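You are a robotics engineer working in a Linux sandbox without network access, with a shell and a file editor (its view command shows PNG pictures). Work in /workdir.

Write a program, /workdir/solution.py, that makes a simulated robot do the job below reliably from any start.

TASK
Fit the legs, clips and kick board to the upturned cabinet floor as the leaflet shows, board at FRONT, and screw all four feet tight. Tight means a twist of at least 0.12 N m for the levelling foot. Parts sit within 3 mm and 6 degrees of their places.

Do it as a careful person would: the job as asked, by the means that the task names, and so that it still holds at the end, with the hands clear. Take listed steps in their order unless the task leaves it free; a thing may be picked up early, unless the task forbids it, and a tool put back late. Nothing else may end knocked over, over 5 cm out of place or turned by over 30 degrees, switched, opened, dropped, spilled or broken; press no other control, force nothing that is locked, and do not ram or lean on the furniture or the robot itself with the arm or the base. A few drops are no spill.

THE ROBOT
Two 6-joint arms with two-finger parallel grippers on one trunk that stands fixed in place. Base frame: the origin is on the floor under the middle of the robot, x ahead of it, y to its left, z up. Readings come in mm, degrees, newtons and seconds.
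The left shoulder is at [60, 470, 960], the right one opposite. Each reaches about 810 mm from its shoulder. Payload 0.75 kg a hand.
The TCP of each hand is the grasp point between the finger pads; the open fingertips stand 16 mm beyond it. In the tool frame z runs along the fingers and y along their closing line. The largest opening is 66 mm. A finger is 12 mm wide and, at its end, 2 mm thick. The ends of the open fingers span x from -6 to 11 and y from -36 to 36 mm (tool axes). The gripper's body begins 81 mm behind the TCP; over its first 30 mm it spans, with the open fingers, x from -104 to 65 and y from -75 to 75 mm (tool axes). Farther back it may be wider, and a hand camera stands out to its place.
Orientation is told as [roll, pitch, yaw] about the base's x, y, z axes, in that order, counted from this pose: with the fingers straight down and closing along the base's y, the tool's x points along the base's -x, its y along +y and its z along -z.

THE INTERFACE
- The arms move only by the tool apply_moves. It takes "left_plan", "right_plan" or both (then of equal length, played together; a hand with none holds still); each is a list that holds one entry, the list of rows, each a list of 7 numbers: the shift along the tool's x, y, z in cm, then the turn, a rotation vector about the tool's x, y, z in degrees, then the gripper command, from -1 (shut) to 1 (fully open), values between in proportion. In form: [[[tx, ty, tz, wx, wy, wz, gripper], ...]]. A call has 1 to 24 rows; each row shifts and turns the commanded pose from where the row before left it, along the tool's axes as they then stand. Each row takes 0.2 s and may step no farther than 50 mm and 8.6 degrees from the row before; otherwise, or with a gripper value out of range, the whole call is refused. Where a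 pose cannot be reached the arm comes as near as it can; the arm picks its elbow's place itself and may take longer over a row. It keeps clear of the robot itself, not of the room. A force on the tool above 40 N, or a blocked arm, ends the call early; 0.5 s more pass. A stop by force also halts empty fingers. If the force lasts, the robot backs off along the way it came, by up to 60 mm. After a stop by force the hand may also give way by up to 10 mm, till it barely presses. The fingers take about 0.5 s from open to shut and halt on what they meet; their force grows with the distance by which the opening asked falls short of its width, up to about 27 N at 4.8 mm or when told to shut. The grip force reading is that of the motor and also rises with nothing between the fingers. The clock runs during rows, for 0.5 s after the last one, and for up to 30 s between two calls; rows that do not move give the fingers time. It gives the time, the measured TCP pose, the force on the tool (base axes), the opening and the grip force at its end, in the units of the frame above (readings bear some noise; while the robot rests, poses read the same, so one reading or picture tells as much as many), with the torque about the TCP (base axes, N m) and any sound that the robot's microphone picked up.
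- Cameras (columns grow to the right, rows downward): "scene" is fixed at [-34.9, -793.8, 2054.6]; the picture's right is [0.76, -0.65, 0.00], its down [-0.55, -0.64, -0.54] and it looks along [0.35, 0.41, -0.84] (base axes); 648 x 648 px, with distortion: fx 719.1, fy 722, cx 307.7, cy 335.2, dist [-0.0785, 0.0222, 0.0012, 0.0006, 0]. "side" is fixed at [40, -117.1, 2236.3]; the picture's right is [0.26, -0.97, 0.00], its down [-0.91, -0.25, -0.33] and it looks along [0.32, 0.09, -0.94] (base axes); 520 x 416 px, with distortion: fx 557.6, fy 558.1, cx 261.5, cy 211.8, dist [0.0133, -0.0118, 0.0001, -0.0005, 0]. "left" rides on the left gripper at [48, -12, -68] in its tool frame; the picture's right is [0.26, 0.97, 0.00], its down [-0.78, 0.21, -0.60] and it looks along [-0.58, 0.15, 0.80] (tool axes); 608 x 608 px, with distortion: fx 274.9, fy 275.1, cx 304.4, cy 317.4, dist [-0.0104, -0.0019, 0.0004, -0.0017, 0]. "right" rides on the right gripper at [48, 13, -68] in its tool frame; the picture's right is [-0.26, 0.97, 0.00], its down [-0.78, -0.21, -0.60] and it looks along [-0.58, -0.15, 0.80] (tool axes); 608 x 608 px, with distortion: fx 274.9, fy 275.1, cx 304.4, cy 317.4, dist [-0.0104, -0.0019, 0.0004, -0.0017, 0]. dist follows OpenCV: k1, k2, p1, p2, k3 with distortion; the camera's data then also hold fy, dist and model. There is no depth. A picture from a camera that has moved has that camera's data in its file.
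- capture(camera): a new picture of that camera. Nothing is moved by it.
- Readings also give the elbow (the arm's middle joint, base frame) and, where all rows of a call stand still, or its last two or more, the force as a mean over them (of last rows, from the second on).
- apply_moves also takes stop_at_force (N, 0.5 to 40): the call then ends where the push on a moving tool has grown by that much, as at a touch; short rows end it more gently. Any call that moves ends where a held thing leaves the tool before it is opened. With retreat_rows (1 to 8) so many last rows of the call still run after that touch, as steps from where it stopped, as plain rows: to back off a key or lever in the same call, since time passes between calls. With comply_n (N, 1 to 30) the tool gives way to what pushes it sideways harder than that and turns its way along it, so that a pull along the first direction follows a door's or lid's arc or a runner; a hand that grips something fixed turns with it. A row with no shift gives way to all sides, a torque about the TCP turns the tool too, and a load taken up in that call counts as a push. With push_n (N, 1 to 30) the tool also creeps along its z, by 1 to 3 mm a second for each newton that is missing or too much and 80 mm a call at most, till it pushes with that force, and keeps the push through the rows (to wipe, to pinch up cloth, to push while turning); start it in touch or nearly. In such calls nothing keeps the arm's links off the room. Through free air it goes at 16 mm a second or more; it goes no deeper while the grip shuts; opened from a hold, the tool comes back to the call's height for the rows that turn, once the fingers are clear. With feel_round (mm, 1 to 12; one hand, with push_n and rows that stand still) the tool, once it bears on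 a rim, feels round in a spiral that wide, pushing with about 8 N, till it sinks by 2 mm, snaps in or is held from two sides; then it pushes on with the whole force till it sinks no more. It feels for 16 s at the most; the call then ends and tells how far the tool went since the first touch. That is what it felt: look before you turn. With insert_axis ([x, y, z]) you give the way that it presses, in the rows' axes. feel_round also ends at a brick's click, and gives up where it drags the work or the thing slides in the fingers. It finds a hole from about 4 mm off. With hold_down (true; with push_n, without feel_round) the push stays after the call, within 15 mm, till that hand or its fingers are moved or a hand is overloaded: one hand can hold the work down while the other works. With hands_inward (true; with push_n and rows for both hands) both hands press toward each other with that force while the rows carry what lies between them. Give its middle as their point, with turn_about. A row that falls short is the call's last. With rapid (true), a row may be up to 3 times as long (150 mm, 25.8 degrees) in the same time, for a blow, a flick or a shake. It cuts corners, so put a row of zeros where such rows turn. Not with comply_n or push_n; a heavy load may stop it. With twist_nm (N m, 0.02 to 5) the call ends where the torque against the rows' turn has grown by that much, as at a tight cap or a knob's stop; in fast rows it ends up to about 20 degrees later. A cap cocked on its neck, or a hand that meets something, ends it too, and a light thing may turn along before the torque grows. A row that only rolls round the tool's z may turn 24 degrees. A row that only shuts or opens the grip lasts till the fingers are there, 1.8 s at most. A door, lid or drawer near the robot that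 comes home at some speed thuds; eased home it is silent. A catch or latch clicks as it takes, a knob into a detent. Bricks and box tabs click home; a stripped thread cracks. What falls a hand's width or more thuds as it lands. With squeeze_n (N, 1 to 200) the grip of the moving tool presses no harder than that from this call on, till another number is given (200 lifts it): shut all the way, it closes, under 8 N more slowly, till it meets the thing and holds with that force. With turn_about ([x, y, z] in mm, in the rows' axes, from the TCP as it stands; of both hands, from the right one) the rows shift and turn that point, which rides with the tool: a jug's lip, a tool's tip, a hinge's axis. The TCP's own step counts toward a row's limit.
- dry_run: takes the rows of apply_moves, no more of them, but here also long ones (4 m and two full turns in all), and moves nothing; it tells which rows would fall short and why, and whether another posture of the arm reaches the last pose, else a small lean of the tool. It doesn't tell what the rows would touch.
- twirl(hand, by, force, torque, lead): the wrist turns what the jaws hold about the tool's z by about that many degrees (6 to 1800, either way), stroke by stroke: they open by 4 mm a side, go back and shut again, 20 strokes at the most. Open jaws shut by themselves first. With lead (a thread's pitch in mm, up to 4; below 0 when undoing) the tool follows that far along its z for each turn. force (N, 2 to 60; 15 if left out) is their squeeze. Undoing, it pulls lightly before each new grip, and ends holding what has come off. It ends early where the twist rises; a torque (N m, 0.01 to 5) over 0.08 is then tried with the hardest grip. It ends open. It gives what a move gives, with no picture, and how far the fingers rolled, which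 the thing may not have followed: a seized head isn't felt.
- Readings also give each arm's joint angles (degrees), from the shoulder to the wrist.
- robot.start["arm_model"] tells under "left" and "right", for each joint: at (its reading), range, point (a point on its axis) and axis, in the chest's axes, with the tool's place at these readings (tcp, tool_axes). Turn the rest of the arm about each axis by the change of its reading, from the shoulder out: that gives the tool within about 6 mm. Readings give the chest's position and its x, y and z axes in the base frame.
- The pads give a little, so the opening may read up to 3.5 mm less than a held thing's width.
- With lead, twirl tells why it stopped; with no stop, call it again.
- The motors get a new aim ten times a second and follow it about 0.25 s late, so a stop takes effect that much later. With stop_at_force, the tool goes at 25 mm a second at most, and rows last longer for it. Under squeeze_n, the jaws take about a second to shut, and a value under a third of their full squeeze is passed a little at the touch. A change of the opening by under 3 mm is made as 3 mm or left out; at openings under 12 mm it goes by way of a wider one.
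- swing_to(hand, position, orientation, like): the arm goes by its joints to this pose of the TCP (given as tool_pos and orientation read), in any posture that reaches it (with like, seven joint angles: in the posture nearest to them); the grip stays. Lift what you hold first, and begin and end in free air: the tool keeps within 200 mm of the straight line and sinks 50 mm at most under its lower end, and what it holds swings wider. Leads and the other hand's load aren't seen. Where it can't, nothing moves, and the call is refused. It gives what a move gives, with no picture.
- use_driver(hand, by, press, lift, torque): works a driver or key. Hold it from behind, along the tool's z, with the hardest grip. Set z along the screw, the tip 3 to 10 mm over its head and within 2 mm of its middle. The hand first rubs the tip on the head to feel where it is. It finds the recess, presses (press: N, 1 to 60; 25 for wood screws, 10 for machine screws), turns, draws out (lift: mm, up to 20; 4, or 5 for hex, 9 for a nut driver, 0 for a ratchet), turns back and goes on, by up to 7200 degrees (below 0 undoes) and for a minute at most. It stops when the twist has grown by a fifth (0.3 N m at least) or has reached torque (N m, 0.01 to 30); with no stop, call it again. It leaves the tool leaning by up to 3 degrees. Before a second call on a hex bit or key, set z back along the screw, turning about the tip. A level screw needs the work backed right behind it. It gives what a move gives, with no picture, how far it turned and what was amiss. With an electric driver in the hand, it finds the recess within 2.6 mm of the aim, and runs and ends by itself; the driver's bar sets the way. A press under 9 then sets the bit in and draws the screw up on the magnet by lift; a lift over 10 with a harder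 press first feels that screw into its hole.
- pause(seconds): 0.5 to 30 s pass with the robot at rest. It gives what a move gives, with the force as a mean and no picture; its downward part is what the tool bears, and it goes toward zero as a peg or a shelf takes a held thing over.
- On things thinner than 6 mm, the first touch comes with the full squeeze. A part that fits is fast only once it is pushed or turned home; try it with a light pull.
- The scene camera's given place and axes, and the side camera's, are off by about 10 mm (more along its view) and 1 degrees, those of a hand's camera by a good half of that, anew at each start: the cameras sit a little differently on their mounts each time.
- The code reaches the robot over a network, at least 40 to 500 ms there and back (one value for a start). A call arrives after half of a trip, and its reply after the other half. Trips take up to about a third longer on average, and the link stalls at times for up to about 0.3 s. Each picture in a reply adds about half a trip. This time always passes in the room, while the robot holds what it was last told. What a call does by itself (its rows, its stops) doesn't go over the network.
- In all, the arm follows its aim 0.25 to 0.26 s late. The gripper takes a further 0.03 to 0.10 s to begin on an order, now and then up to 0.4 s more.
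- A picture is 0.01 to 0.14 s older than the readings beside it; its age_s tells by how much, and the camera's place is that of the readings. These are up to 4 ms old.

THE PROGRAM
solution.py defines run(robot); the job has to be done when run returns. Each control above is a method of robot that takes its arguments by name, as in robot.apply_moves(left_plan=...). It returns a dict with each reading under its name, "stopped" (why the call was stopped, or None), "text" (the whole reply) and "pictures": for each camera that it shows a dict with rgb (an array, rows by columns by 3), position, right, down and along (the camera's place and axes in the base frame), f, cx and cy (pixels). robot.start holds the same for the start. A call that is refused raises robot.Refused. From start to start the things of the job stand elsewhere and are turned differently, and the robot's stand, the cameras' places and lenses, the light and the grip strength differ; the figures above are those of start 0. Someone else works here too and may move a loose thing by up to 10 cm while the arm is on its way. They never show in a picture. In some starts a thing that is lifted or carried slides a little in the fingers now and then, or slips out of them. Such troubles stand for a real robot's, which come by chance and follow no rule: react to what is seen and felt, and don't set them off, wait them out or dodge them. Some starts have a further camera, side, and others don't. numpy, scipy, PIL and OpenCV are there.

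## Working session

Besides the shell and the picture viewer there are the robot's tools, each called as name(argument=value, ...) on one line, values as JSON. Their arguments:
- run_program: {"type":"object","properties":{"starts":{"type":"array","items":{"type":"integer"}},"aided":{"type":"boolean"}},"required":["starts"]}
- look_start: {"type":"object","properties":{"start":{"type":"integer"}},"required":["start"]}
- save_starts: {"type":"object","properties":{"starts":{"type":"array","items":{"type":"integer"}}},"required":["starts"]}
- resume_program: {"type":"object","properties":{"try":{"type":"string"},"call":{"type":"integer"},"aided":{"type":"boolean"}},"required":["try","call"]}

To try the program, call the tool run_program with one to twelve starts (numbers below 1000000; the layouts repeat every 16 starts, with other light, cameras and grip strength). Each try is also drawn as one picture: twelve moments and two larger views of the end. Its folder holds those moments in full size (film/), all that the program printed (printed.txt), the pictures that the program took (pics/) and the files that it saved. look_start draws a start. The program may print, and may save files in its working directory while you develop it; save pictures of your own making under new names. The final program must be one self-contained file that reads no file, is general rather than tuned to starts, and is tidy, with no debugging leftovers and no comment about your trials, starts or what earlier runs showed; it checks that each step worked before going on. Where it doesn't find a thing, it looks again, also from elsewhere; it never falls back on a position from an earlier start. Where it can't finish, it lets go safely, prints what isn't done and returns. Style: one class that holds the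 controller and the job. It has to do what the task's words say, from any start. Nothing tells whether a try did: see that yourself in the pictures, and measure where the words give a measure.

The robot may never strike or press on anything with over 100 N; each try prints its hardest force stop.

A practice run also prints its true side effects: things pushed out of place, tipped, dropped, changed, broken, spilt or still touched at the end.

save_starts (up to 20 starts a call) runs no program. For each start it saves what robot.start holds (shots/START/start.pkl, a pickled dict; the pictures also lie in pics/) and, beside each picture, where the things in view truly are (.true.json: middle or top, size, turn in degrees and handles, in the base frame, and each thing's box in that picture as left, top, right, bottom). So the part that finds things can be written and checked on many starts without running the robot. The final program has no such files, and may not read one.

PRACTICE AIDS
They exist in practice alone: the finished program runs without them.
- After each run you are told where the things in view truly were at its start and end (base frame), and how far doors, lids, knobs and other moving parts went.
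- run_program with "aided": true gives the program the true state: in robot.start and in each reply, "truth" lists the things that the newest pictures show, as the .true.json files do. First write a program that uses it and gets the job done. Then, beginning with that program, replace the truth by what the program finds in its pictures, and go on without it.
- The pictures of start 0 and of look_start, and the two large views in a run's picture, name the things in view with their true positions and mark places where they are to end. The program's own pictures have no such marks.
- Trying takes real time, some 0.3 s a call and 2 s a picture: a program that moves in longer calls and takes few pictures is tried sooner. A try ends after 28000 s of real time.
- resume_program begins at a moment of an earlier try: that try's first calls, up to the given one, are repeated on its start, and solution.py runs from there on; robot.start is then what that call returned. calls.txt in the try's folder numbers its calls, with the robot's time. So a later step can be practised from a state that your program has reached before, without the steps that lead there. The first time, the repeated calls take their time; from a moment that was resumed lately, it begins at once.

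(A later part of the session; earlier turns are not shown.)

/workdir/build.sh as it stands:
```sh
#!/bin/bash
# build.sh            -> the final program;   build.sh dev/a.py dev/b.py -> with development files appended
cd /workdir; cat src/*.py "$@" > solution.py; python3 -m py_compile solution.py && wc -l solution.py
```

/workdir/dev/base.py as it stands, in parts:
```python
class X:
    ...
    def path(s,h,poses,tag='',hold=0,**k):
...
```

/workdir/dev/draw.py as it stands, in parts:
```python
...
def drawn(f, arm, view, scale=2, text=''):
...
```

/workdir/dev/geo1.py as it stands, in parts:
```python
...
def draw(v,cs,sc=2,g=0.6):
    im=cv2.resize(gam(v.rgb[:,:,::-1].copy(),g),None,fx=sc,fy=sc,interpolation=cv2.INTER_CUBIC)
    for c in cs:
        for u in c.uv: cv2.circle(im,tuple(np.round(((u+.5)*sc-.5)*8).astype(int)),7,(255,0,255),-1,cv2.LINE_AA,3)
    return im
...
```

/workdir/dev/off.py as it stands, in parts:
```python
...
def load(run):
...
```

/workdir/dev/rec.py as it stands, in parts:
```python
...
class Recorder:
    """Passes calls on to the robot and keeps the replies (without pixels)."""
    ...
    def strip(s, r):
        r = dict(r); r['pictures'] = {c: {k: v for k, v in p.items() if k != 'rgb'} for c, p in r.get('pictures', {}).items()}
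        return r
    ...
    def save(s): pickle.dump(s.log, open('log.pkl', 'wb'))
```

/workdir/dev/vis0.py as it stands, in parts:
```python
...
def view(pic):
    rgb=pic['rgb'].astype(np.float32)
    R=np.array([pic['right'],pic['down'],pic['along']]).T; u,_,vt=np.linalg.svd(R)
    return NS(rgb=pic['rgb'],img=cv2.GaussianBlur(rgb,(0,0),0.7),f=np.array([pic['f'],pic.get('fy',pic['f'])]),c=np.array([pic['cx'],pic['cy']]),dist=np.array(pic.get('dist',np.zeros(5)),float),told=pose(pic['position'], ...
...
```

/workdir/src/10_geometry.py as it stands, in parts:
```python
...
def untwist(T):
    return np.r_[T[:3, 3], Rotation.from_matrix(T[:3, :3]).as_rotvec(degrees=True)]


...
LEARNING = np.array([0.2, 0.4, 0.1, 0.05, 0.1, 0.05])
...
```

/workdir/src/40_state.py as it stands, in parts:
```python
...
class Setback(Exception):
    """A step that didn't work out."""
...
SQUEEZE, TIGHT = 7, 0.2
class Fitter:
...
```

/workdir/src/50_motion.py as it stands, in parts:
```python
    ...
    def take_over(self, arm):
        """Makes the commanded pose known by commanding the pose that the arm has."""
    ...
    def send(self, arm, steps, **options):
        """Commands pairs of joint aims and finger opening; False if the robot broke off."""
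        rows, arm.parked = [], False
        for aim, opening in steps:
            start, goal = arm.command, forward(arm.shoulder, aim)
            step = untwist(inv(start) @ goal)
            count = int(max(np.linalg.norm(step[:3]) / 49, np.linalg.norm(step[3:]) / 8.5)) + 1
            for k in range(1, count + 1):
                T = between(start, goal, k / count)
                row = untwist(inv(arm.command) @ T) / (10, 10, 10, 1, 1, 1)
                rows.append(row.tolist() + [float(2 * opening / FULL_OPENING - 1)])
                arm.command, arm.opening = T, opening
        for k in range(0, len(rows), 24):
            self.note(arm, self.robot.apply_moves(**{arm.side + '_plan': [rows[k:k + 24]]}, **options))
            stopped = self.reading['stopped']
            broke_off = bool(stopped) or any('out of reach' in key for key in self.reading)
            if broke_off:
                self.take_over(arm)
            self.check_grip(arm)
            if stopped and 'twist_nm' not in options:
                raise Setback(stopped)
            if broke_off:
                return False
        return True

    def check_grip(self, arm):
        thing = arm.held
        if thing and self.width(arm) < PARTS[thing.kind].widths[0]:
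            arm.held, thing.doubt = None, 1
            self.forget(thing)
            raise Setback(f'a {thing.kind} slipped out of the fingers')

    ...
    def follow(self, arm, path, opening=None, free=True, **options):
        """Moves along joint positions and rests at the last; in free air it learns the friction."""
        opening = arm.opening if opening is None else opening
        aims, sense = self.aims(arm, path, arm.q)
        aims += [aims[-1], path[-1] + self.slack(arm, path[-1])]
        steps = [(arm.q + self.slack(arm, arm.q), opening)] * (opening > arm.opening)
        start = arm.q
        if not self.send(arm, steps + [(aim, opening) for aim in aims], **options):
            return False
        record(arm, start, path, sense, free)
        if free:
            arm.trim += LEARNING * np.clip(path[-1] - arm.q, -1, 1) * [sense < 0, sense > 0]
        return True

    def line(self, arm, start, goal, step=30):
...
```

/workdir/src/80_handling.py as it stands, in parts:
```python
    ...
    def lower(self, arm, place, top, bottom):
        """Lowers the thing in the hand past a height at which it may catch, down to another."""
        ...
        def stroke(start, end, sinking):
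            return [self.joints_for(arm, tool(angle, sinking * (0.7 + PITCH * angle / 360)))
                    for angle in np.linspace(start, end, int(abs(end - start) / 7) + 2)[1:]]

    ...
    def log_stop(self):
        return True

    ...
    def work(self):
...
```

```bash
cd /workdir && cat src/70_planning.py src/80_handling.py
```

```text
    # ------------------------------------------------------------ planning

    def obstacles(self, without=None):
        return ([(thing.kind, self.pose_of(thing)) for thing in self.things if thing is not without]
                + [('table', pose((0, 0, TABLE_Z)))]
                + [('leaflet', self.pose_of(panel) @ LEAFLET) for panel in self.all_of('panel')])

    def room(self, arm, tools, opening, obstacles, load=()):
        """The gaps that the hand and the points of its load leave to each obstacle at each pose."""
        points = np.vstack([hand_points(opening), np.reshape(load, (-1, 3))])
        cloud = (points @ tools[:, :3, :3].transpose(0, 2, 1) + tools[:, None, :3, 3]).reshape(-1, 3)
        return np.array([gaps(kind, T, cloud).reshape(len(tools), -1).min(1) for kind, T in obstacles])

    def strain(self, arm, tools, tilt):
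        """A cost for each tool pose: of nearing the joints' limits, of a twisted wrist, of another tilt."""
        fingers = tools[:, :3, 2]
        wrists = tools[:, :3, 3] - HAND * fingers - arm.shoulder - arm.errors[:3]
        span = np.linalg.norm(wrists, axis=1)
        corner = (span ** 2 + UPPER_ARM ** 2 - FOREARM ** 2) / (2 * span * UPPER_ARM)
        lean = np.degrees(np.arccos(wrists[:, 2] / span) - np.arccos(corner.clip(-1, 1))) - ELBOW_OFFSET
        spare = np.minimum(REACH - span, 4 * (JOINT_HIGH[1] - lean + arm.errors[[4, 9]].sum()))
        heading = np.cross(tools[:, :3, 1], (0, 0, 1))
        twisted = np.degrees(np.arccos((heading * unit(wrists * (1, 1, 0))).sum(1).clip(-1, 1)))
        tilted = np.degrees(np.arccos(-fingers[:, 2].clip(-1, 1)))
        cost = 4 * np.exp(-spare.clip(0) / 8) + (twisted / 50) ** 2 + ((tilted - tilt) / 20) ** 2
        return np.where((spare > 0) & (twisted < 150), cost, np.inf)

    def within_limits(self, arm, T):
        q = inverse(arm.shoulder, T)[2:]
        return (q > JOINT_LOW[2:]).all() and (q < JOINT_HIGH[2:]).all()

    def grip_costs(self, arm, thing, T, rough=False):
        """The cost of each grip on the thing at pose T; a rough one leaves the surroundings out."""
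        part = PARTS[thing.kind]
        tools = T @ part.grips.poses
        cost = self.strain(arm, tools.reshape(-1, 4, 4), part.tilt).reshape(len(tools), -1) + part.grips.extra
        usable = cost < 14
        cost[~usable] = np.inf
        if usable.any() and not rough:
            room = self.room(arm, tools[usable], part.opening, self.obstacles(thing))
            own = self.room(arm, tools[usable], part.opening, [(thing.kind, T)])[0]
            fine = (room.min(0) > 3) & (own > 3) & [self.within_limits(arm, tool) for tool in tools[usable]]
            cost[usable] += np.where(fine, crowding(room), np.inf)
        return cost

    def family_costs(self, thing, T, rough=False):
        """For both arms, the least cost among grips that differ only by a turn that doesn't show."""
        alike = 360 // PARTS[thing.kind].period
        return np.array([self.grip_costs(arm, thing, T, rough).reshape(alike, -1).min(0) for arm in self.arms])

    def table(self):
        """The outline of the table as far as it was seen bare."""
        bare = cv2.morphologyEx(self.bare, cv2.MORPH_OPEN, np.ones((7, 7), np.uint8))
        count, labels = cv2.connectedComponents(cv2.dilate(bare, np.ones((9, 9), np.uint8)))
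        widest = np.argmax(np.bincount(labels[bare > 0], minlength=count))
        corners = apply(self.pose_of(self.panel), block((-130, 130), (-145, 145), [0]))[:, :2]
        return cv2.convexHull(np.vstack([GRID[(labels == widest) & (bare > 0)], corners]).astype(np.float32))

    def spots(self, kind):
        """Poses on the panel and on the table at which such a thing would stand firmly."""
        panel, table = self.pose_of(self.panel), self.table()
        base = [(0, -50, 0), (0, 50, 0)] if kind == 'board' else [(0, 0, 0)]
        for x in range(-205, 120, 20):
            for y in range(-340, 341, 20):
                for yaw in PARTS[kind].yaws:
                    spot = upright((x, y, 0), yaw)
                    if (np.abs(apply(spot, base)) <= (118 if kind == 'board' else 108, 125, 0)).all():
                        yield panel @ raised(spot, PANEL_TOP)
                    elif all(cv2.pointPolygonTest(table, p[:2].tolist(), True) > 22 for p in apply(panel @ spot, base)):
                        yield panel @ spot

    def is_free(self, thing, T):
        hull = apply(T, HULLS[thing.kind].clip((-np.inf, -np.inf, 8)))
        return all(gaps(kind, other, hull).min() > 6 for kind, other in self.obstacles(thing))

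    def plan_route(self, thing, goal):
        """The first carry on the thing's best way to the goal, which may lead over spots between."""
        places = [self.pose_of(thing), goal]
        costs = np.array([self.family_costs(thing, T) for T in places])
        costs[1] += np.resize(8.0 * PARTS[thing.kind].grips.blind, costs.shape[2])
        if costs.sum(0).min() > DETOUR + 2 * costs.min((1, 2)).sum():
            places += list(self.spots(thing.kind))
            costs = np.array(list(costs) + [self.family_costs(thing, T, True) + 1.5 for T in places[2:]])
        costs, checked = costs.reshape(len(places), -1), {0, 1}
        while True:
            cost, hold, route = cheapest_route(costs)
            if cost == np.inf:
                return Record(cost=cost)
            if checked.issuperset(route):
                break
            k = next(k for k in route if k not in checked)
            costs[k] = self.family_costs(thing, places[k]).ravel() if self.is_free(thing, places[k]) else np.inf
            checked.add(k)
        side, family = divmod(hold, costs.shape[1] // 2)
        own = self.grip_costs(self.arms[side], thing, places[0]).reshape(-1, costs.shape[1] // 2)
        grip = PARTS[thing.kind].grips.poses.reshape(len(own), -1, 4, 4)[np.argmin(own[:, family]), family]
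        return Record(cost=cost, arm=self.arms[side], grip=grip, spot=places[route[0]] if route else None)

    def hold_costs(self, arm, places):
        """The cost of bringing the thing in the hand to each of these poses."""
        part, tools = PARTS[arm.held.kind], np.array(places) @ inv(arm.held.local)
        cost = self.strain(arm, tools, np.degrees(np.arccos(-tools[0, 2, 2])))
        usable = np.isfinite(cost)
        if usable.any():
            room = self.room(arm, tools[usable], part.opening, self.obstacles(arm.held))
            fine = (room.min(0) > 1) & [self.within_limits(arm, tool) for tool in tools[usable]]
            cost[usable] += np.where(fine, crowding(room), np.inf)
        return cost

    def best_like(self, arm, place):
        """Of the poses on the panel that look like this one, the best for the thing in the hand."""
        alike = [place @ upright((0, 0, 0), turn) for turn in range(0, 360, PARTS[arm.held.kind].period)]
        cost = self.hold_costs(arm, self.pose_of(self.panel) @ np.array(alike))
        log('   like', cost.min())
        return alike[np.argmin(cost)] if cost.min() < 30 else None

    def plan_strokes(self, foot):
        """The arm, its grip on the foot and the widest good range of headings for turning it."""
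        axis = upright(apply(self.pose_of(self.panel), (*foot.local[:2, 3], FOOT_END)))
        best = Record(cost=np.inf)
        for arm in self.arms:
            costs = self.grip_costs(arm, foot, axis)
            for span in range(2, 15):
                windows = np.array([np.roll(costs, k, 0) for k in range(span + 1)])
                total = (windows.max(0) + windows.mean(0)) / 2 + 45 / span
                first, variant = np.unravel_index(np.argmin(total), total.shape)
                if total[first, variant] < best.cost:
                    best = Record(cost=total[first, variant], arm=arm, first=10 * first, span=10 * span,
                                  grip=PARTS['foot'].grips.poses[0, variant])
        return best

    def travel(self, arm, goal, opening=None):
        """Goes up, across at the lowest height that clears everything, and down to the goal."""
        start, obstacles = self.pose_of(arm), self.obstacles(arm.held)
        load = apply(arm.held.local, HULLS[arm.held.kind]) if arm.held else ()
        for height in np.arange(min(start[2, 3], goal[2, 3]), TABLE_Z + 330, 15).tolist() + [TABLE_Z + 330]:
            up, over = (raised(T, max(0, height - T[2, 3])) for T in (start, goal))
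            corner = self.joints_for(arm, up)
            across = self.arc(arm, corner, self.joints_for(arm, over))
            tools = np.array([self.true_tool(arm, q) for q in [corner] + across])
            if self.room(arm, tools, FULL_OPENING, obstacles, load).min() > 22:
                break
        rise = self.line(arm, start, up) + [corner] if up[2, 3] > start[2, 3] else []
        sink = [across[-1]] + self.line(arm, over, goal) if over[2, 3] > goal[2, 3] else []
        self.follow(arm, rise + across + sink, opening)


    # ------------------------------------------------------------ finding the parts

    def park(self, arm):
        if not arm.parked:
            self.travel(arm, hand_pose((260, 450 * arm.outward, 1040), 0, 0))
            arm.parked = True

    def use(self, arm):
        for other in self.arms:
            if other is not arm:
                self.park(other)

    def view_from(self, arm, position, heading, tilt):
        self.use(arm)
        self.travel(arm, hand_pose(np.multiply(position, (1, arm.outward, 1)), heading * arm.outward, tilt),
                    FULL_OPENING)
        return self.capture(arm)

    def lacking(self):
        return [kind for kind, count in COUNTS.items()
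                if sum(thing.fitted or not thing.doubt for thing in self.all_of(kind)) < count]

    def survey(self):
        """Finds where each hand's camera truly sits, and what is on the table."""
        for arm in self.arms:
            self.take_over(arm)
        for arm in self.arms:
            views = [self.view_from(arm, *SURVEY[0])]
            self.set_fingers(arm, 0)
            shut = self.capture(arm)
            self.set_fingers(arm, FULL_OPENING)
            views += [self.view_from(arm, *place) for place in SURVEY[1:]]
            arm.mount, share = calibrate_mount(views, shut, arm.told_mount)
            log('mount', arm.side, untwist(inv(arm.told_mount) @ arm.mount), share)
            for view in views:
                self.study(arm, view, self.lacking() or ['clip'])
            self.moved_to(arm, self.read_pose(arm.side))

    def search(self):
        """Looks from one place after another until no part is lacking."""
        for arm in sorted(self.arms, key=lambda arm: arm.parked):
            for place in SEARCH:
                if self.lacking():
                    log('search', self.lacking())
                    self.study(arm, self.view_from(arm, *place), self.lacking())

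    # ------------------------------------------------------------ handling the parts

    def approach(self, arm, thing, grip):
        """Looks at the thing from above its grip; False if it isn't as the plan took it to be."""
        part, planned = PARTS[thing.kind], self.pose_of(thing)
        self.use(arm)
        self.travel(arm, raised(planned @ grip, part.hover), part.opening)
        self.look(arm, ('leg', 'foot', 'clip'))
        if not self.seen(thing) or thing.share < 0.5 or not any(thing is other for other in self.things):
            self.forget(thing)
            raise Setback(f'a {thing.kind} is not where it was')
        change, tool = untwist(inv(planned) @ self.pose_of(thing)), self.pose_of(thing) @ grip
        room = self.room(arm, tool[None], part.opening, self.obstacles(thing)).min()
        log('   approach', change, room)
        return np.linalg.norm(change[:3]) < 12 and abs(change[5]) < 8 and room > 1.5

    def pick(self, arm, thing, grip):
        """Takes the thing from above its grip and lifts it a little."""
        part, hand = PARTS[thing.kind], inv(self.pose_of(thing) @ grip)
        self.settle(arm, raised(inv(hand), part.hover), 2.5, 8, 2)
        self.sink(arm, raised(inv(hand), 5))
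        self.look(arm)
        if self.missed(thing):
            raise Setback(f'a {thing.kind} is not between the fingers')
        if thing.kind == 'leg':
            grip = upright((0, 0, 0), yaw_of(hand @ self.pose_of(thing) @ grip)) @ grip
        self.settle(arm, self.pose_of(thing) @ grip, 1.0, 1.5)
        self.set_fingers(arm, 0, squeeze_n=200)
        log('   width', self.width(arm), self.reading[arm.side + '_grasp_force'])
        if not part.widths[0] < self.width(arm) < part.widths[1]:
            raise Setback(f'the fingers did not close on a {thing.kind}')
        self.reparent(thing, arm)
        self.loosen(thing, (0.4, 2, 0.4, 1, 1, 1), self.pose_of(arm))
        ends = [(0, y, grip[2, 3]) for y in ((-40, 40) if thing.kind == 'board' else [0])]
        self.constrain(thing, lambda T: apply(T, ends)[:, 1], [0.4] * len(ends))
        arm.held, thing.fitted = thing, False
        self.rise(arm, 12)
        self.look(arm)

    def tool_at(self, arm, place, height):
        """The tool's pose at which the thing in the hand is this high over a place on the panel."""
        return raised(self.pose_of(self.panel) @ place, height) @ inv(arm.held.local)

    def carry(self, arm, place, height):
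        self.travel(arm, self.tool_at(arm, place, height))
        self.look(arm)

    def release(self, arm, height=30):
        thing = arm.held
        self.reparent(thing, self.panel)
        arm.held = None
        self.set_fingers(arm, PARTS[thing.kind].opening)
        self.loosen(thing, (0.7, 0.7, 1, 2, 2, 1.5))
        self.loosen(self.panel, (0.5, 0.5, 0, 0, 0, 0.2))
        self.rise(arm, height)

    def set_down(self, arm, spot):
        """Stands the thing in the hand at a spot that is given on the panel."""
        thing = arm.held
        self.carry(arm, spot, 20)
        self.settle(arm, self.tool_at(arm, spot, 8), 2, 4)
        if all(self.press(arm, self.tool_at(arm, spot, 0), push) > 2.5 for push in (1, 5)):
            raise Setback(f'a {thing.kind} does not come down')
        self.release(arm)
        self.constrain(thing, lambda T: (T[2, 3] - spot[2, 3], T[2, 0], T[2, 1]), (0.1, 0.002, 0.002))
        if spot[2, 3] < PANEL_TOP / 2:
            self.reparent(thing, None)
        self.look(arm)

    def put_aside(self, arm):
        """Stands the thing in the hand at the nearest good spot."""
        spots = list(self.spots(arm.held.kind))
        spots += [upright(spot[:3, 3], yaw_of(self.pose_of(arm.held))) for spot in spots[::len(PARTS[arm.held.kind].yaws)]]
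        here = self.pose_of(arm.held)[:3, 3]
        cost = self.hold_costs(arm, spots) + [np.linalg.norm(spot[:3, 3] - here) / 60 for spot in spots]
        for k in np.argsort(cost)[:np.isfinite(cost).sum()]:
            if self.is_free(arm.held, spots[k]):
                return self.set_down(arm, inv(self.pose_of(self.panel)) @ spots[k])
        raise Setback(f'there is no room for a {arm.held.kind}')

    def choose(self, kind, goal):
        """The loose part of this kind that is easiest to bring to the goal, with its first carry."""
        def effort(thing):
            here, there = (self.family_costs(thing, T) for T in (self.pose_of(thing), goal))
            return min((here + there).min(), here.min() + min(there.min(), 100) + 2 * DETOUR)

        for thing in sorted((thing for thing in self.all_of(kind) if not (thing.fitted or thing.doubt)), key=effort):
            plan = self.plan_route(thing, goal)
            if plan.cost < np.inf:
                return thing, plan
        raise Setback(f'no {kind} can be brought to its place')

    def fetch(self, step):
        """Gets a part into a hand that can put it in; gives that arm and the pose to bring it to."""
        for _ in range(8):
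            thing, plan = self.choose(step.kind, self.pose_of(self.panel) @ step.place)
            log('plan', step.name, self.pose_of(thing)[:3, 3], plan.arm.side, plan.cost, 'tilt', np.degrees(np.arccos(-plan.grip[2, 2])), 'z', plan.grip[2, 3], None if plan.spot is None else untwist(inv(self.pose_of(self.panel)) @ plan.spot))
            place = step.place if plan.spot is None else inv(self.pose_of(self.panel)) @ plan.spot
            if self.approach(plan.arm, thing, plan.grip):
                self.pick(plan.arm, thing, plan.grip)
                place = self.best_like(plan.arm, place)
                if place is None:
                    self.put_aside(plan.arm)
                elif plan.spot is None:
                    return plan.arm, place
                else:
                    self.set_down(plan.arm, place)
        raise Setback(f'no {step.kind} came to hand')

    def lower(self, arm, place, top, bottom):
        """Lowers the thing in the hand past a height at which it may catch, down to another."""
        part = PARTS[arm.held.kind]
        twist = 7 if arm.held.kind == 'leg' else 0.6 * (arm.held.kind == 'board')
        for k, (x, y, turn) in enumerate(retry for retry in RETRIES if twist or not retry[2]):
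            tried = place @ upright((1.7 * x, 1.7 * y, 0), twist * turn)
            self.shift(arm, self.tool_at(arm, tried, top + 7), 10, free=k == 0)
            self.look(arm)
            self.settle(arm, self.tool_at(arm, tried, top + 5), 0.6, 2.5, 0.5 if arm.held.kind == 'board' else 1)
            left = self.press(arm, self.tool_at(arm, tried, top - 8), 1) + top - 8
            if left > top - 4:
                left = self.press(arm, self.tool_at(arm, tried, top - 8), 6) + top - 8
            if left < top - 4:
                return
            self.set_fingers(arm, 0)
            self.loosen(self.panel, (0.5, 0.5, 0, 0, 0, 0.2))
            self.loosen(arm.held, (0.3, 0.1, 0.3, 0.3, 1, 0.3), self.pose_of(arm))
        raise Setback(f'a {arm.held.kind} does not go in')

    def offset(self, thing, place):
        """How far a thing is from its place on the panel (mm), and by how much it is turned from it."""
        error = untwist(inv(self.pose_of(self.panel) @ place) @ self.pose_of(thing))
        error[5] = 0 if thing.kind == 'foot' else wrapped(error[5], PARTS[thing.kind].period)
        log('   offset', thing.kind, error, thing.share, thing.points)
        return np.linalg.norm(error[:3]), np.linalg.norm(error[3:])

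    def put_in(self, step):
        arm, place = self.fetch(step)
        thing, part = arm.held, PARTS[step.kind]
        checkpoint(self, 'held ' + step.name)
        self.carry(arm, place, part.catches[0] + 20)
        for top in part.catches:
            self.lower(arm, place, top, 0)
        if self.miss(arm, self.tool_at(arm, place, 0))[1] > 14:
            self.sink(arm, self.tool_at(arm, place, 8))
        if all(self.press(arm, self.tool_at(arm, place, 0), push) > part.slack for push in (part.push, 12)):
            raise Setback(f'a {step.kind} does not come down to its seat')
        self.set_fingers(arm, 0)
        self.look(arm)
        self.offset(thing, place)
        self.release(arm)
        self.loosen(thing, (0, 0, part.slack / 2, 0, 0, 0))
        self.look(arm)
        distance, angle = self.offset(thing, place)
        if self.missed(thing) or distance > (5 if step.kind in ('leg', 'foot') else 2.2) or angle > (12 if step.kind in ('leg', 'foot') else 3):
            raise Setback(f'the {step.name} does not sit right')
        self.constrain(thing, lambda T: untwist(inv(place) @ T), SEATED[step.kind])
        step.thing, thing.fitted = thing, True

    def screw(self, step):
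        """Turns a foot down in strokes, with a squeeze that lets the pads slip once it is tight."""
        foot, plan = step.thing, self.plan_strokes(step.thing)
        if plan.cost == np.inf:
            raise Setback(f'no hand can turn the {step.name}')
        arm = plan.arm
        log('strokes', arm.side, plan.cost, plan.first, plan.span, 'tilt', np.degrees(np.arccos(-plan.grip[2, 2])))

        def tool(turned, sunk=0.0):
            return raised(upright(self.pose_of(foot)[:3, 3], plan.first - turned) @ plan.grip, -sunk)

        def stroke(start, end, sinking):
            return [self.joints_for(arm, tool(angle, sinking * (0.7 + PITCH * angle / 360)))
                    for angle in np.linspace(start, end, int(abs(end - start) / 7) + 2)[1:]]

        self.use(arm)
        self.travel(arm, raised(tool(0), 30), FULL_OPENING)
        self.look(arm)
        self.settle(arm, raised(tool(0), 30), 2.5, 8, 2)
        self.sink(arm, raised(tool(0), 3))
        self.look(arm)
        turned, at_end, stops = 0, 0, 0
        while turned < 2200:
            if self.missed(foot):
                break
            self.settle(arm, tool(0), 1.5, 1.8, 3)
            self.set_fingers(arm, 0, squeeze_n=SQUEEZE + min(at_end // 150, 3))
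            log('   width', self.width(arm), self.reading[arm.side + '_grasp_force'])
            if not PARTS['foot'].widths[0] < self.width(arm) < PARTS['foot'].widths[1]:
                break
            self.follow(arm, stroke(0, plan.span, 1), free=False, twist_nm=TIGHT)
            angle = -wrapped(yaw_of(self.pose_of(arm) @ inv(tool(0))))
            stopped = angle < plan.span - 8 and self.log_stop()
            log('   stroke', angle, np.array(self.miss(arm, tool(angle))), self.width(arm), self.reading[arm.side + '_force'], self.reading[arm.side + '_ft_torque'])
            self.follow(arm, stroke(angle, 0, 0), FULL_OPENING)
            foot.local = raised(foot.local, -np.clip(foot.local[2, 3] - FOOT_END, 0, PITCH * angle / 360))
            self.loosen(foot, (0.1, 0.1, 0.6, 0.1, 0.1, 0))
            self.loosen(self.panel, (0.4, 0.4, 0, 0, 0, 0.3))
            self.look(arm)
            turned += max(angle, 30)
            down = foot.local[2, 3] < FOOT_END + 1.2
            log('   foot', turned, foot.local[:3, 3], foot.share, stopped, at_end)
            if down and (stopped or at_end > 400):
                self.rise(arm, 30)
                return
            at_end = at_end + angle if down else 0
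        raise Setback(f'the {step.name} does not come tight')

    def log_stop(self):
        return True

    # ------------------------------------------------------------ the job

    def recover(self):
        """Frees both hands after a setback."""
        for arm in self.arms:
            if arm.held:
                self.put_aside(arm)
            elif not arm.parked:
                self.set_fingers(arm, max(arm.opening, min(self.width(arm) + 20, FULL_OPENING)))
                self.rise(arm, max(0, TABLE_Z + 150 - self.pose_of(arm)[2, 3]))

    def do(self, step):
        self.recover() if step.failures else None
        if self.lacking():
            self.search()
        if not self.all_of('panel'):
            raise Setback('the panel is not found')
        if step.thing is None:
            self.put_in(step)
            checkpoint(self, step.name)
        if step.kind == 'foot':
            self.screw(step)
            checkpoint(self, 'tight ' + step.name)
        step.done = True

    def work(self):
        if not self.things:
            self.survey()
            checkpoint(self, 'surveyed')
        for step in self.steps:
            while not step.done:
                try:
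                    self.do(step)
                except Setback as setback:
                    step.failures += 1
                    log('SETBACK', setback)
                    if step.failures > 3:
                        return
        for arm in self.arms:
            self.park(arm)
```

```bash
cd /workdir && cat dev/wrap.py dev/rec.py dev/off.py dev/draw.py fits.py dev/t7.py par.sh; cat resume.txt; ls runs
```

```text
# ---- development: logging, checkpoints, drawings
LOG = open('debug.txt', 'w'); R = None
def log(*a):
    print(f'[{R.n}]' if R else '', *[round(x, 2) if isinstance(x, (float, np.floating)) else x for x in a], file=LOG, flush=True)
exec(open('/workdir/dev/draw.py').read())
_fit = Fitter.fit
def fit(self, arm, view):
    s = _fit(self, arm, view)
    log('  fit', arm.side, ' '.join(f'{self.things[i].kind[0]}{i}:{v[0]:.2f}/{v[1]}' for i, v in s.items()), 'MISSED', [f'{t.kind}{i}' for i, t in enumerate(self.things) if t.missed])
    cv2.imwrite(f'fit_{R.n:04d}_{sum(1 for x in os.listdir(".") if x.startswith(f"fit_{R.n:04d}"))}.jpg', drawn(self, arm, view, 1.5, str(R.n))[:700], [1, 88])
    return s
Fitter.fit = fit
def checkpoint(f, name):
    d = {k: v for k, v in f.__dict__.items() if k != 'robot'}
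    pickle.dump((R.n, d), open(f'cp_{name}.pkl', 'wb')); log('CHECKPOINT', name, 'call', R.n, 'time', f.reading['time'])
def begin(robot):
    global R
    R = Recorder(robot)
    if robot.start['time'] > 0.5:
        f = Fitter.__new__(Fitter); R.n, d = pickle.load(open(open('/workdir/resume.txt').read().strip(), 'rb')); f.__dict__.update(d); f.robot = R
        log('resumed', f.reading['time'], robot.start['time']); f.resumed = True
    else:
        f = Fitter(R); f.resumed = False
    return f
def from_truth(f):
    tt = true_things(R.truth); tt.sort(key=lambda t: ['panel', 'board', 'rest', 'leg', 'foot', 'clip'].index(t[0]))
    for k, T, _ in tt: f.new_thing(k, T)
    log('things', [k for k, _, _ in tt])
def show_truth(kinds=('panel',)):
    for t in R.truth or []:
        if NAMES.get(t['name']) in kinds: log('   truth', {k: v for k, v in t.items() if k not in ('box', 'size', 'handles')})


# ======================================================================== development only
import pickle, time, traceback, sys, os
np.set_printoptions(precision=2, suppress=True, linewidth=200)


class Recorder:
    """Passes calls on to the robot and keeps the replies (without pixels)."""
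    def __init__(s, robot):
        s.r = robot; s.Refused = robot.Refused; s.start = robot.start; s.n = 0
        s.log = [dict(name='start', args={}, reply=s.strip(robot.start))]
        s.truth = robot.start.get('truth')
    def strip(s, r):
        r = dict(r); r['pictures'] = {c: {k: v for k, v in p.items() if k != 'rgb'} for c, p in r.get('pictures', {}).items()}
        return r
    def __getattr__(s, name):
        def call(**k):
            s.n += 1
            try: r = getattr(s.r, name)(**k)
            except s.Refused as e:
                print('!! refused', name, e); s.log.append(dict(name=name, args=k, refused=str(e))); raise
            s.log.append(dict(name=name, args=k, reply=s.strip(r)))
            if r.get('truth'): s.truth = r['truth']
            if r.get('stopped'): print(f'!! [{s.n}] stopped:', r['stopped'])
            for key in r:
                if 'reach' in key or 'sound' in key or 'heard' in key: print(f'!! [{s.n}]', key, r[key])
            return r
        return call
    def save(s): pickle.dump(s.log, open('log.pkl', 'wb'))
"""Offline helpers: load the program and a recorded run."""
import glob, pickle, sys, time, os
import numpy as np, cv2
sys.path.insert(0, '/workdir')
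from mont import mont, gam, plot
for f in sorted(glob.glob('/workdir/src/*.py')): pass
exec(compile(''.join(open(f).read() for f in sorted(glob.glob('/workdir/src/*.py'))), 'src', 'exec'))
exec(open('/workdir/dev/draw.py').read())
np.set_printoptions(precision=2, suppress=True, linewidth=200)

def load(run):
    L = pickle.load(open(run + '/log.pkl', 'rb'))
    files = {c: sorted(glob.glob(run + f'/pics/*_{c}.png'), key=lambda f: int(os.path.basename(f).split('_')[0])) for c in ('left', 'right')}
    for n, e in enumerate(L):
        for c, p in e.get('reply', {}).get('pictures', {}).items():
            if c in ('left', 'right'):
                p['file'] = files[c].pop(0); p['rgb'] = cv2.imread(p['file'])[..., ::-1].copy()
    return L

class Fake:
    class Refused(Exception): pass
    def __init__(s, L): s.L = L; s.start = L[0]['reply']; s.n = 0
    def __getattr__(s, name):
        def call(**k):
            s.n += 1; e = s.L[s.n]; assert e['name'] == name, (s.n, name, e['name'])
            if 'refused' in e: raise s.Refused(e['refused'])
            return e['reply']
        return call

def views_of(f, L):
    out = {a.side: [] for a in f.arms}
    for n, e in enumerate(L):
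        if e['name'] == 'capture':
            arm = f.arms[e['args']['camera'] == 'right']; f.robot.n = n - 1
            v = f.capture(arm); v.n = n; out[arm.side].append(v)
        elif 'reply' in e: f.reading = e['reply']
    return out

def start_truth(n):
    import json
    T = {}
    for p in glob.glob(f'/workdir/shots/{n % 16}/pics/*.true.json'):
        for t in json.load(open(p))['things']: T[(t['name'], tuple(t['centre']))] = t
    tt = true_things(T.values()); tt.sort(key=lambda t: ['panel', 'board', 'rest', 'leg', 'foot', 'clip'].index(t[0]))
    return tt
NAMES = {'cabinet floor panel': 'panel', 'cabinet leg': 'leg', 'kick board clip': 'clip', 'oak kick board': 'board', 'levelling foot': 'foot', 'board rest': 'rest'}
MIDDLE = dict(panel=(0, 0, 19), leg=(0, 0, 43), clip=(-11.75, 0, 7), board=(7.75, 0, 46), foot=(0, 0, 18), rest=(0, 0, 13))
def true_things(truth):
    out = []
    for t in truth:
        k = NAMES.get(t['name'])
        if k: out.append((k, upright(t['centre'], t['yaw'] + 90) @ pose(-np.array(MIDDLE[k])), t.get('tilt', 0)))
    return out
def drawn(f, arm, view, scale=2, text=''):
    im = (255 * (view.image[..., ::-1] / 255.) ** 0.7).astype(np.uint8)
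    im = cv2.resize(im, None, fx=scale, fy=scale, interpolation=cv2.INTER_CUBIC)
    scene = f.scene(arm)
    P = lambda p: tuple(np.round(((p + 0.5) * scale - 0.5) * 8).astype(int).tolist())
    for i in range(len(f.things)):
        o = contour(view, scene, i)
        if len(o.points) < 3: continue
        r = edge_rows(view, scene[i][1], o, 2); px = project(view, r.points)
        for p, ok in zip(px, r.fits):
            cv2.circle(im, P(p), 6, (0, 255, 0) if ok else (0, 0, 255), -1, cv2.LINE_AA, 3)
    cv2.putText(im, text, (5, 22), 0, 0.7, (0, 255, 255), 2)
    return im
import sys,glob,cv2
from mont import mont
d=sys.argv[1]; cols=int(sys.argv[2]); sc=float(sys.argv[3]); ims=[]
for n in sys.argv[4:]:
    for p in sorted(glob.glob(f'{d}/fit_{int(n):04d}_*.jpg')): ims.append(cv2.imread(p))
mont(ims,cols,'v/a.png',sc)
exec(open('/workdir/dev/off.py').read())
def log(*a): pass
L=load('runs/007_start1')
def desc(f,p,th):
    T=f.pose_of(th)@p.grip; S=None if p.spot is None else inv(f.pose_of(f.panel))@p.spot
    return f"{p.arm.side[0]}{'H' if p.grip[2,3]>65 and th.kind=='leg' else ''}{np.degrees(np.arccos(-T[2,2])):.0f}/{p.cost:.0f}"+('' if S is None else '>(%.0f,%.0f%s,%.0f)'%(*S[:2,3],'T' if S[2,3]<5 else '',yaw_of(S)))
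def setup(n):
    f=Fitter(Fake(L))
    for k,T,_ in start_truth(n): f.new_thing(k,T,np.ones(6))
    ys=[t.local[1,3] for t in f.things]; x0=380 if n==14 else 330
    f.bare[:]=(GRID[...,0]>x0)&(GRID[...,0]<760)&(GRID[...,1]>min(ys)-30)&(GRID[...,1]<max(ys)+50)
    return f
if __name__=='__main__':
  for n in map(int,sys.argv[1:]):
    f=setup(n); t0=time.time(); P=f.pose_of(f.panel); out=[]
    for step in f.steps:
        s=''; goal=P@step.place
        try:
            for _ in range(4):
                th,p=f.choose(step.kind,goal); s+=desc(f,p,th)+' '
                if p.spot is None: break
                th.local=p.spot
        except Setback: s+='NONE'; th=[t for t in f.all_of(step.kind) if not t.fitted][0]
        th.local=step.place; th.parent=f.panel; th.fitted=True
        if step.kind=='foot':
            p=f.plan_strokes(th); s+='S:NONE' if p.cost==np.inf else f'S:{p.arm.side[0]}{np.degrees(np.arccos(-p.grip[2,2])):.0f}x{p.span}/{p.cost:.0f}'; th.local=raised(step.place,-9.5)
        out.append(step.kind[0]+':'+s)
    print(n,P[:2,3],f'{time.time()-t0:.0f}s','|'.join(out),flush=True)
#!/bin/bash
export OMP_NUM_THREADS=1 OPENBLAS_NUM_THREADS=1
s=$1; shift; a=(); b=(); i=0; for x in "$@"; do if (( i++ % 2 )); then b+=($x); else a+=($x); fi; done
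python3 $s "${a[@]}" > /tmp/a.txt 2>&1 & python3 $s "${b[@]}" > /tmp/b.txt 2>&1; wait; cat /tmp/a.txt /tmp/b.txt
/workdir/runs/011_start0/cp_onleg.pkl
002_start0
003_start0
004_start0
005_start0
006_start0
006_start10
006_start12
006_start4
007_start1
007_start11
007_start13
007_start14
007_start15
007_start2
007_start3
007_start5
007_start6
007_start7
007_start8
007_start9
008_start0
009_start0
010_start0
011_start0
012_start0
013_start0
```

```bash
cd /workdir && df -h . | tail -1; du -sh runs; grep -h '!!' runs/*/printed.txt | sed 's/\[[0-9]*\]//' | sort | uniq -c | sort -rn | head -20; cat dev/x6.py | head -50; cat mont.py
```

```text
/dev/vda        252G  2.4G   79G   3% /
402M	runs
      1 !!  stopped: stopped in row 6 (right hand): the torque grew by the amount asked; the commanded pose is now the measured one
      1 !!  stopped: stopped in row 4 (right hand): the torque grew by the amount asked; the commanded pose is now the measured one
      1 !!  stopped: stopped in row 14 (left hand): the force on the tool passed its limit at 46 N (the readings are from after the stop); the commanded pose is now the measured one

def run(robot):
    f = begin(robot)
    try:
        arm = f.arms[1]; th = [t for t in f.all_of('foot') if t.parent is not None][0]
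        def tr(): return [(t['name'][-4:], t['centre'], t['yaw'], t['tilt']) for t in R.truth if t['centre'][2] > 805 and t['centre'][0] < 520 and t['centre'][1] < -100] + [(t['centre'], t['yaw']) for t in R.truth if 'panel' in t['name']]
        def tool(h, t, dz=0):
            c = apply(f.pose_of(f.panel), (*SOCKETS['front', 'right'], 92 + 31 + dz))
            return hand_pose(c, h, t) @ pose((-3.5, 0, -4))
        for k in range(2):
            f.shift(arm, tool(40, 45)); f.settle(arm, tool(40, 45), 1, 1.5); f.set_fingers(arm, 0)
            f.shift(arm, tool(40, 45, 30), 6, free=False); f.capture(arm); log(tr(), f.width(arm), f.reading['right_force'])
            f.press(arm, tool(40, 45), 4); f.set_fingers(arm, 66); f.capture(arm); log(tr())
    except Exception: log(traceback.format_exc())
    finally: R.save()
import cv2,numpy as np,sys
def gam(im,g=0.6): return (255*(im/255.)**g).astype(np.uint8)
def mont(ims,cols,path,scale=1):
    h=max(i.shape[0] for i in ims); w=max(i.shape[1] for i in ims)
    ims=[cv2.copyMakeBorder(i,0,h-i.shape[0],0,w-i.shape[1],0) for i in ims]
    while len(ims)%cols: ims.append(np.zeros_like(ims[0]))
    m=np.vstack([np.hstack(ims[i:i+cols]) for i in range(0,len(ims),cols)])
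    if scale!=1: m=cv2.resize(m,None,fx=scale,fy=scale,interpolation=cv2.INTER_CUBIC if scale>1 else cv2.INTER_AREA)
    cv2.imwrite(path,m)
def plot(x,y,c=None,title='',W=260,H=220,line=False):
    x=np.asarray(x,float);y=np.asarray(y,float)
    im=np.full((H,W,3),255,np.uint8); x0,x1,y0,y1=np.nanmin(x),np.nanmax(x),np.nanmin(y),np.nanmax(y)
    X=lambda v:int(40+(v-x0)/(x1-x0+1e-9)*(W-50)); Y=lambda v:int(H-20-(v-y0)/(y1-y0+1e-9)*(H-42))
    if x0<0<x1: cv2.line(im,(X(0),20),(X(0),H-20),(200,200,200))
    if y0<0<y1: cv2.line(im,(40,Y(0)),(W-10,Y(0)),(200,200,200))
    cols=[(200,0,0),(0,0,220),(0,150,0),(0,150,200),(150,0,150),(0,0,0)]
    for i in range(len(x)):
        if np.isfinite(x[i]+y[i]):
            cv2.circle(im,(X(x[i]),Y(y[i])),2,cols[int(c[i])%6 if c is not None else 0],-1)
            if line and i: cv2.line(im,(X(x[i-1]),Y(y[i-1])),(X(x[i]),Y(y[i])),(150,150,150))
    T=lambda s,p:cv2.putText(im,s,p,0,0.38,(0,0,0),1,cv2.LINE_AA)
    T(title,(40,12));T(f'{x0:.3g}',(35,H-5));T(f'{x1:.3g}',(W-40,H-5));T(f'{y0:.3g}',(0,H-20));T(f'{y1:.3g}',(0,28))
    return im
if __name__=='__main__':
    d=sys.argv[1]; cols=int(sys.argv[2]); sc=float(sys.argv[3])
    import glob
    ims=[]
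    for n in sys.argv[4:]:
        f=glob.glob(f'{d}/pics/{n}*.png')[0]
        im=gam(cv2.imread(f)); cv2.putText(im,n,(5,20),0,0.6,(0,255,255),2); ims.append(im)
    mont(ims,cols,'v/a.png',sc)
```

```bash
cd /workdir && python3 - <<'E'
import re
p='src/50_motion.py'; s=open(p).read()
s=s.replace('''        """Commands pairs of joint aims and finger opening; False if the robot broke off."""''','''        """Commands pairs of joint aims and finger opening; tells why, if the robot broke off."""''')
s=s.replace('''            stopped = self.reading['stopped']
            broke_off = bool(stopped) or any('out of reach' in key for key in self.reading)
            if broke_off:
                self.take_over(arm)
            self.check_grip(arm)
            if stopped and 'twist_nm' not in options:
                raise Setback(stopped)
            if broke_off:
                return False
        return True
''','''            stopped = self.reading['stopped']
            why = stopped or next((key for key in self.reading if 'out of reach' in key), '')
            if why:
                self.take_over(arm)
            self.check_grip(arm)
            if stopped and 'torque grew' not in stopped:
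                raise Setback(stopped)
            if why:
                return why
        return ''
''')
s=s.replace('''        if not self.send(arm, steps + [(aim, opening) for aim in aims], **options):
            return False
        record(arm, start, path, sense, free)
        if free:
            arm.trim += LEARNING * np.clip(path[-1] - arm.q, -1, 1) * [sense < 0, sense > 0]
        return True
''','''        why = self.send(arm, steps + [(aim, opening) for aim in aims], **options)
        record(arm, start, path, sense, free and not why)
        if free and not why:
            arm.trim += LEARNING * np.clip(path[-1] - arm.q, -1, 1) * [sense < 0, sense > 0]
        return why
''')
open(p,'w').write(s)
p='src/80_handling.py'; s=open(p).read()
s=s.replace('''            self.follow(arm, stroke(0, plan.span, 1), free=False, twist_nm=TIGHT)
''','''            stopped = 'torque grew' in self.follow(arm, stroke(0, plan.span, 1), free=False, twist_nm=TIGHT)
''')
s=s.replace('''            stopped = angle < plan.span - 8 and self.log_stop()
''','')
s=s.replace('''    def log_stop(self):
        return True

''','')
s=s.replace("def lower(self, arm, place, top, bottom):","def lower(self, arm, place, top):").replace("self.lower(arm, place, top, 0)","self.lower(arm, place, top)")
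s=s.replace('''Lowers the thing in the hand past a height at which it may catch, down to another.''','''Lowers the thing in the hand past a height at which it may catch.''')
open(p,'w').write(s)
E
cat > dev/wrap.py <<'E'

# ---- development: logging, checkpoints, drawings
import gzip
LOG = open('debug.txt', 'w'); R = None; MOVES = []
def log(*a):
    print(f'[{R.n}]' if R else '', *[round(float(x), 2) if isinstance(x, (float, np.floating)) else x for x in a], file=LOG, flush=True)
def record(arm, start, path, sense, free):
    MOVES.append(dict(n=R.n, side=arm.side, start=start.copy(), path=np.array(path), sense=sense.copy(), free=free, q=arm.q.copy(),
                      trim=arm.trim.copy(), held=arm.held.kind if arm.held else None))
exec(open('/workdir/dev/draw.py').read())
def state_of(f): return {k: v for k, v in f.__dict__.items() if k != 'robot'}
_study = Fitter.study; _capture = Fitter.capture
def capture(self, arm):
    v = _capture(self, arm); v.n = R.n; return v
def study(self, arm, view, search=()):
    os.makedirs('st', exist_ok=True)
    with gzip.open(f'st/{view.n:04d}.pkl.gz', 'wb', 1) as o: pickle.dump((state_of(self), arm.side, view.read, view.opening, list(search)), o)
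    t0 = time.process_time(); _study(self, arm, view, search)
    log('  look', view.n, arm.side, f'{time.process_time() - t0:.1f}s', ' '.join(f'{t.kind[:2]}{i}{"H" if t is arm.held else ""}:{t.share:.2f}/{t.points}{"?" * t.doubt}' for i, t in enumerate(self.things) if t.points or t.doubt))
    if arm.held: log('       in hand', untwist(arm.held.local))
    cv2.imwrite(f'st/fit_{view.n:04d}_0.jpg', drawn(self, arm, view, 1.5, str(view.n))[:800], [1, 88])
Fitter.study = study; Fitter.capture = capture
def checkpoint(f, name):
    name = name.replace(' ', '_')
    pickle.dump((R.n, state_of(f)), open(f'cp_{R.n:04d}_{name}.pkl', 'wb')); log('CHECKPOINT', name, 'call', R.n, 'time', f.reading['time'])
    R.save(); pickle.dump(MOVES, open('moves.pkl', 'wb'))
def begin(robot):
    global R
    R = Recorder(robot)
    if robot.start['time'] > 0.5:
        f = Fitter.__new__(Fitter); R.n, d = pickle.load(open(open('/workdir/resume.txt').read().strip(), 'rb')); f.__dict__.update(d); f.robot = R
        log('resumed', f.reading['time'], robot.start['time'])
    else:
        f = Fitter(R)
    return f
def run(robot):
    f = begin(robot)
    try:
        f.work()
    except Exception:
        log(traceback.format_exc()); print(traceback.format_exc()[-600:])
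    finally:
        R.save(); pickle.dump(MOVES, open('moves.pkl', 'wb'))
        print('calls', R.n, 'time', f.reading['time'], 'undone', [s.name for s in f.steps if not s.done], 'failures', sum(s.failures for s in f.steps))
E
sed -i "s/print(f'!! \[{s.n}\] stopped:', r\['stopped'\])/log('!! stopped:', r['stopped'])/; s/print(f'!! \[{s.n}\]', key, r\[key\])/log('!!', key, r[key])/; s/print('!! refused', name, e)/log('!! refused', name, e)/" dev/rec.py
sed -i "s#{d}/fit_#{d}/st/fit_#" fits.py
./build.sh dev/rec.py dev/wrap.py; grep -n "log(" dev/rec.py
```

```text
1754 solution.py
22:                log('!! refused', name, e); s.log.append(dict(name=name, args=k, refused=str(e))); raise
25:            if r.get('stopped'): log('!! stopped:', r['stopped'])
27:                if 'reach' in key or 'sound' in key or 'heard' in key: log('!!', key, r[key])
```

run_program(starts=[0], aided=true)

```text
start 0: the program ran to its end; ended at 760 s after 441 calls; force stops 0; side effects: none; picture: runs/014_start0/film.png
truly, at the start (base frame, mm): cabinet floor panel middle [559.0, -24.0, 769.0], turned -92.0 degrees; cabinet leg middle [375.0, -182.0, 793.0], turned -89.0 degrees; cabinet leg middle [414.0, -253.0, 793.0], turned -71.0 degrees; cabinet leg middle [506.0, -218.0, 793.0], turned -86.0 degrees; cabinet leg middle [500.0, -291.0, 793.0], turned -103.0 degrees; kick board clip middle [498.0, 341.0, 757.0], turned -118.0 degrees; kick board clip middle [617.0, 315.0, 757.0], turned -62.0 degrees; oak kick board middle [499.0, 194.0, 804.0], turned 165.0 degrees; levelling foot middle [588.0, -225.0, 768.0], turned -110.0 degrees; levelling foot middle [593.0, -304.0, 768.0], turned -95.0 degrees; levelling foot middle [694.0, -227.0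, 768.0], turned -84.0 degrees; levelling foot middle [702.0, -318.0, 768.0], turned -82.0 degrees; board rest middle [501.0, 201.0, 763.0], turned 165.0 degrees
truly, at the end (base frame, mm): cabinet floor panel middle [557.0, -25.0, 769.0], turned -92.0 degrees; cabinet leg middle [650.0, 77.0, 815.0], turned -3.0 degrees; cabinet leg middle [504.0, 83.0, 815.0], turned -2.0 degrees; cabinet leg middle [495.0, -127.0, 815.0], turned -92.0 degrees; cabinet leg middle [641.0, -133.0, 815.0], turned -92.0 degrees; kick board clip middle [483.0, -129.0, 799.0], turned -83.0 degrees; kick board clip middle [494.0, 78.0, 799.0], turned -67.0 degrees; oak kick board middle [452.0, -27.0, 814.0], turned -92.0 degrees; levelling foot middle [588.0, -225.0, 768.0], turned -110.0 degrees; levelling foot middle [593.0, -304.0, 768.0], turned -95.0 degrees; levelling foot middle [694.0, -227.0, 768.0], turned -84.0 degrees; levelling foot middle [702.0, -318.0, 768.0], turned -82.0 degrees; board rest middle [501.0, 201.0, 763.0], turned 165.0 degrees; bearing ring middle [430.0, 425.0, 754.0], turned -90.0 degrees; bearing ring middle [430.0, 510.0, 754.0], turned -90.0 degrees; plinth leaflet middle [810.0, 31.0, 883.0], turned -90.0 degrees
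calls 441 time 760.1 undone ['front board', 'rear left foot', 'rear right foot', 'front left foot', 'front right foot'] failures 6
```

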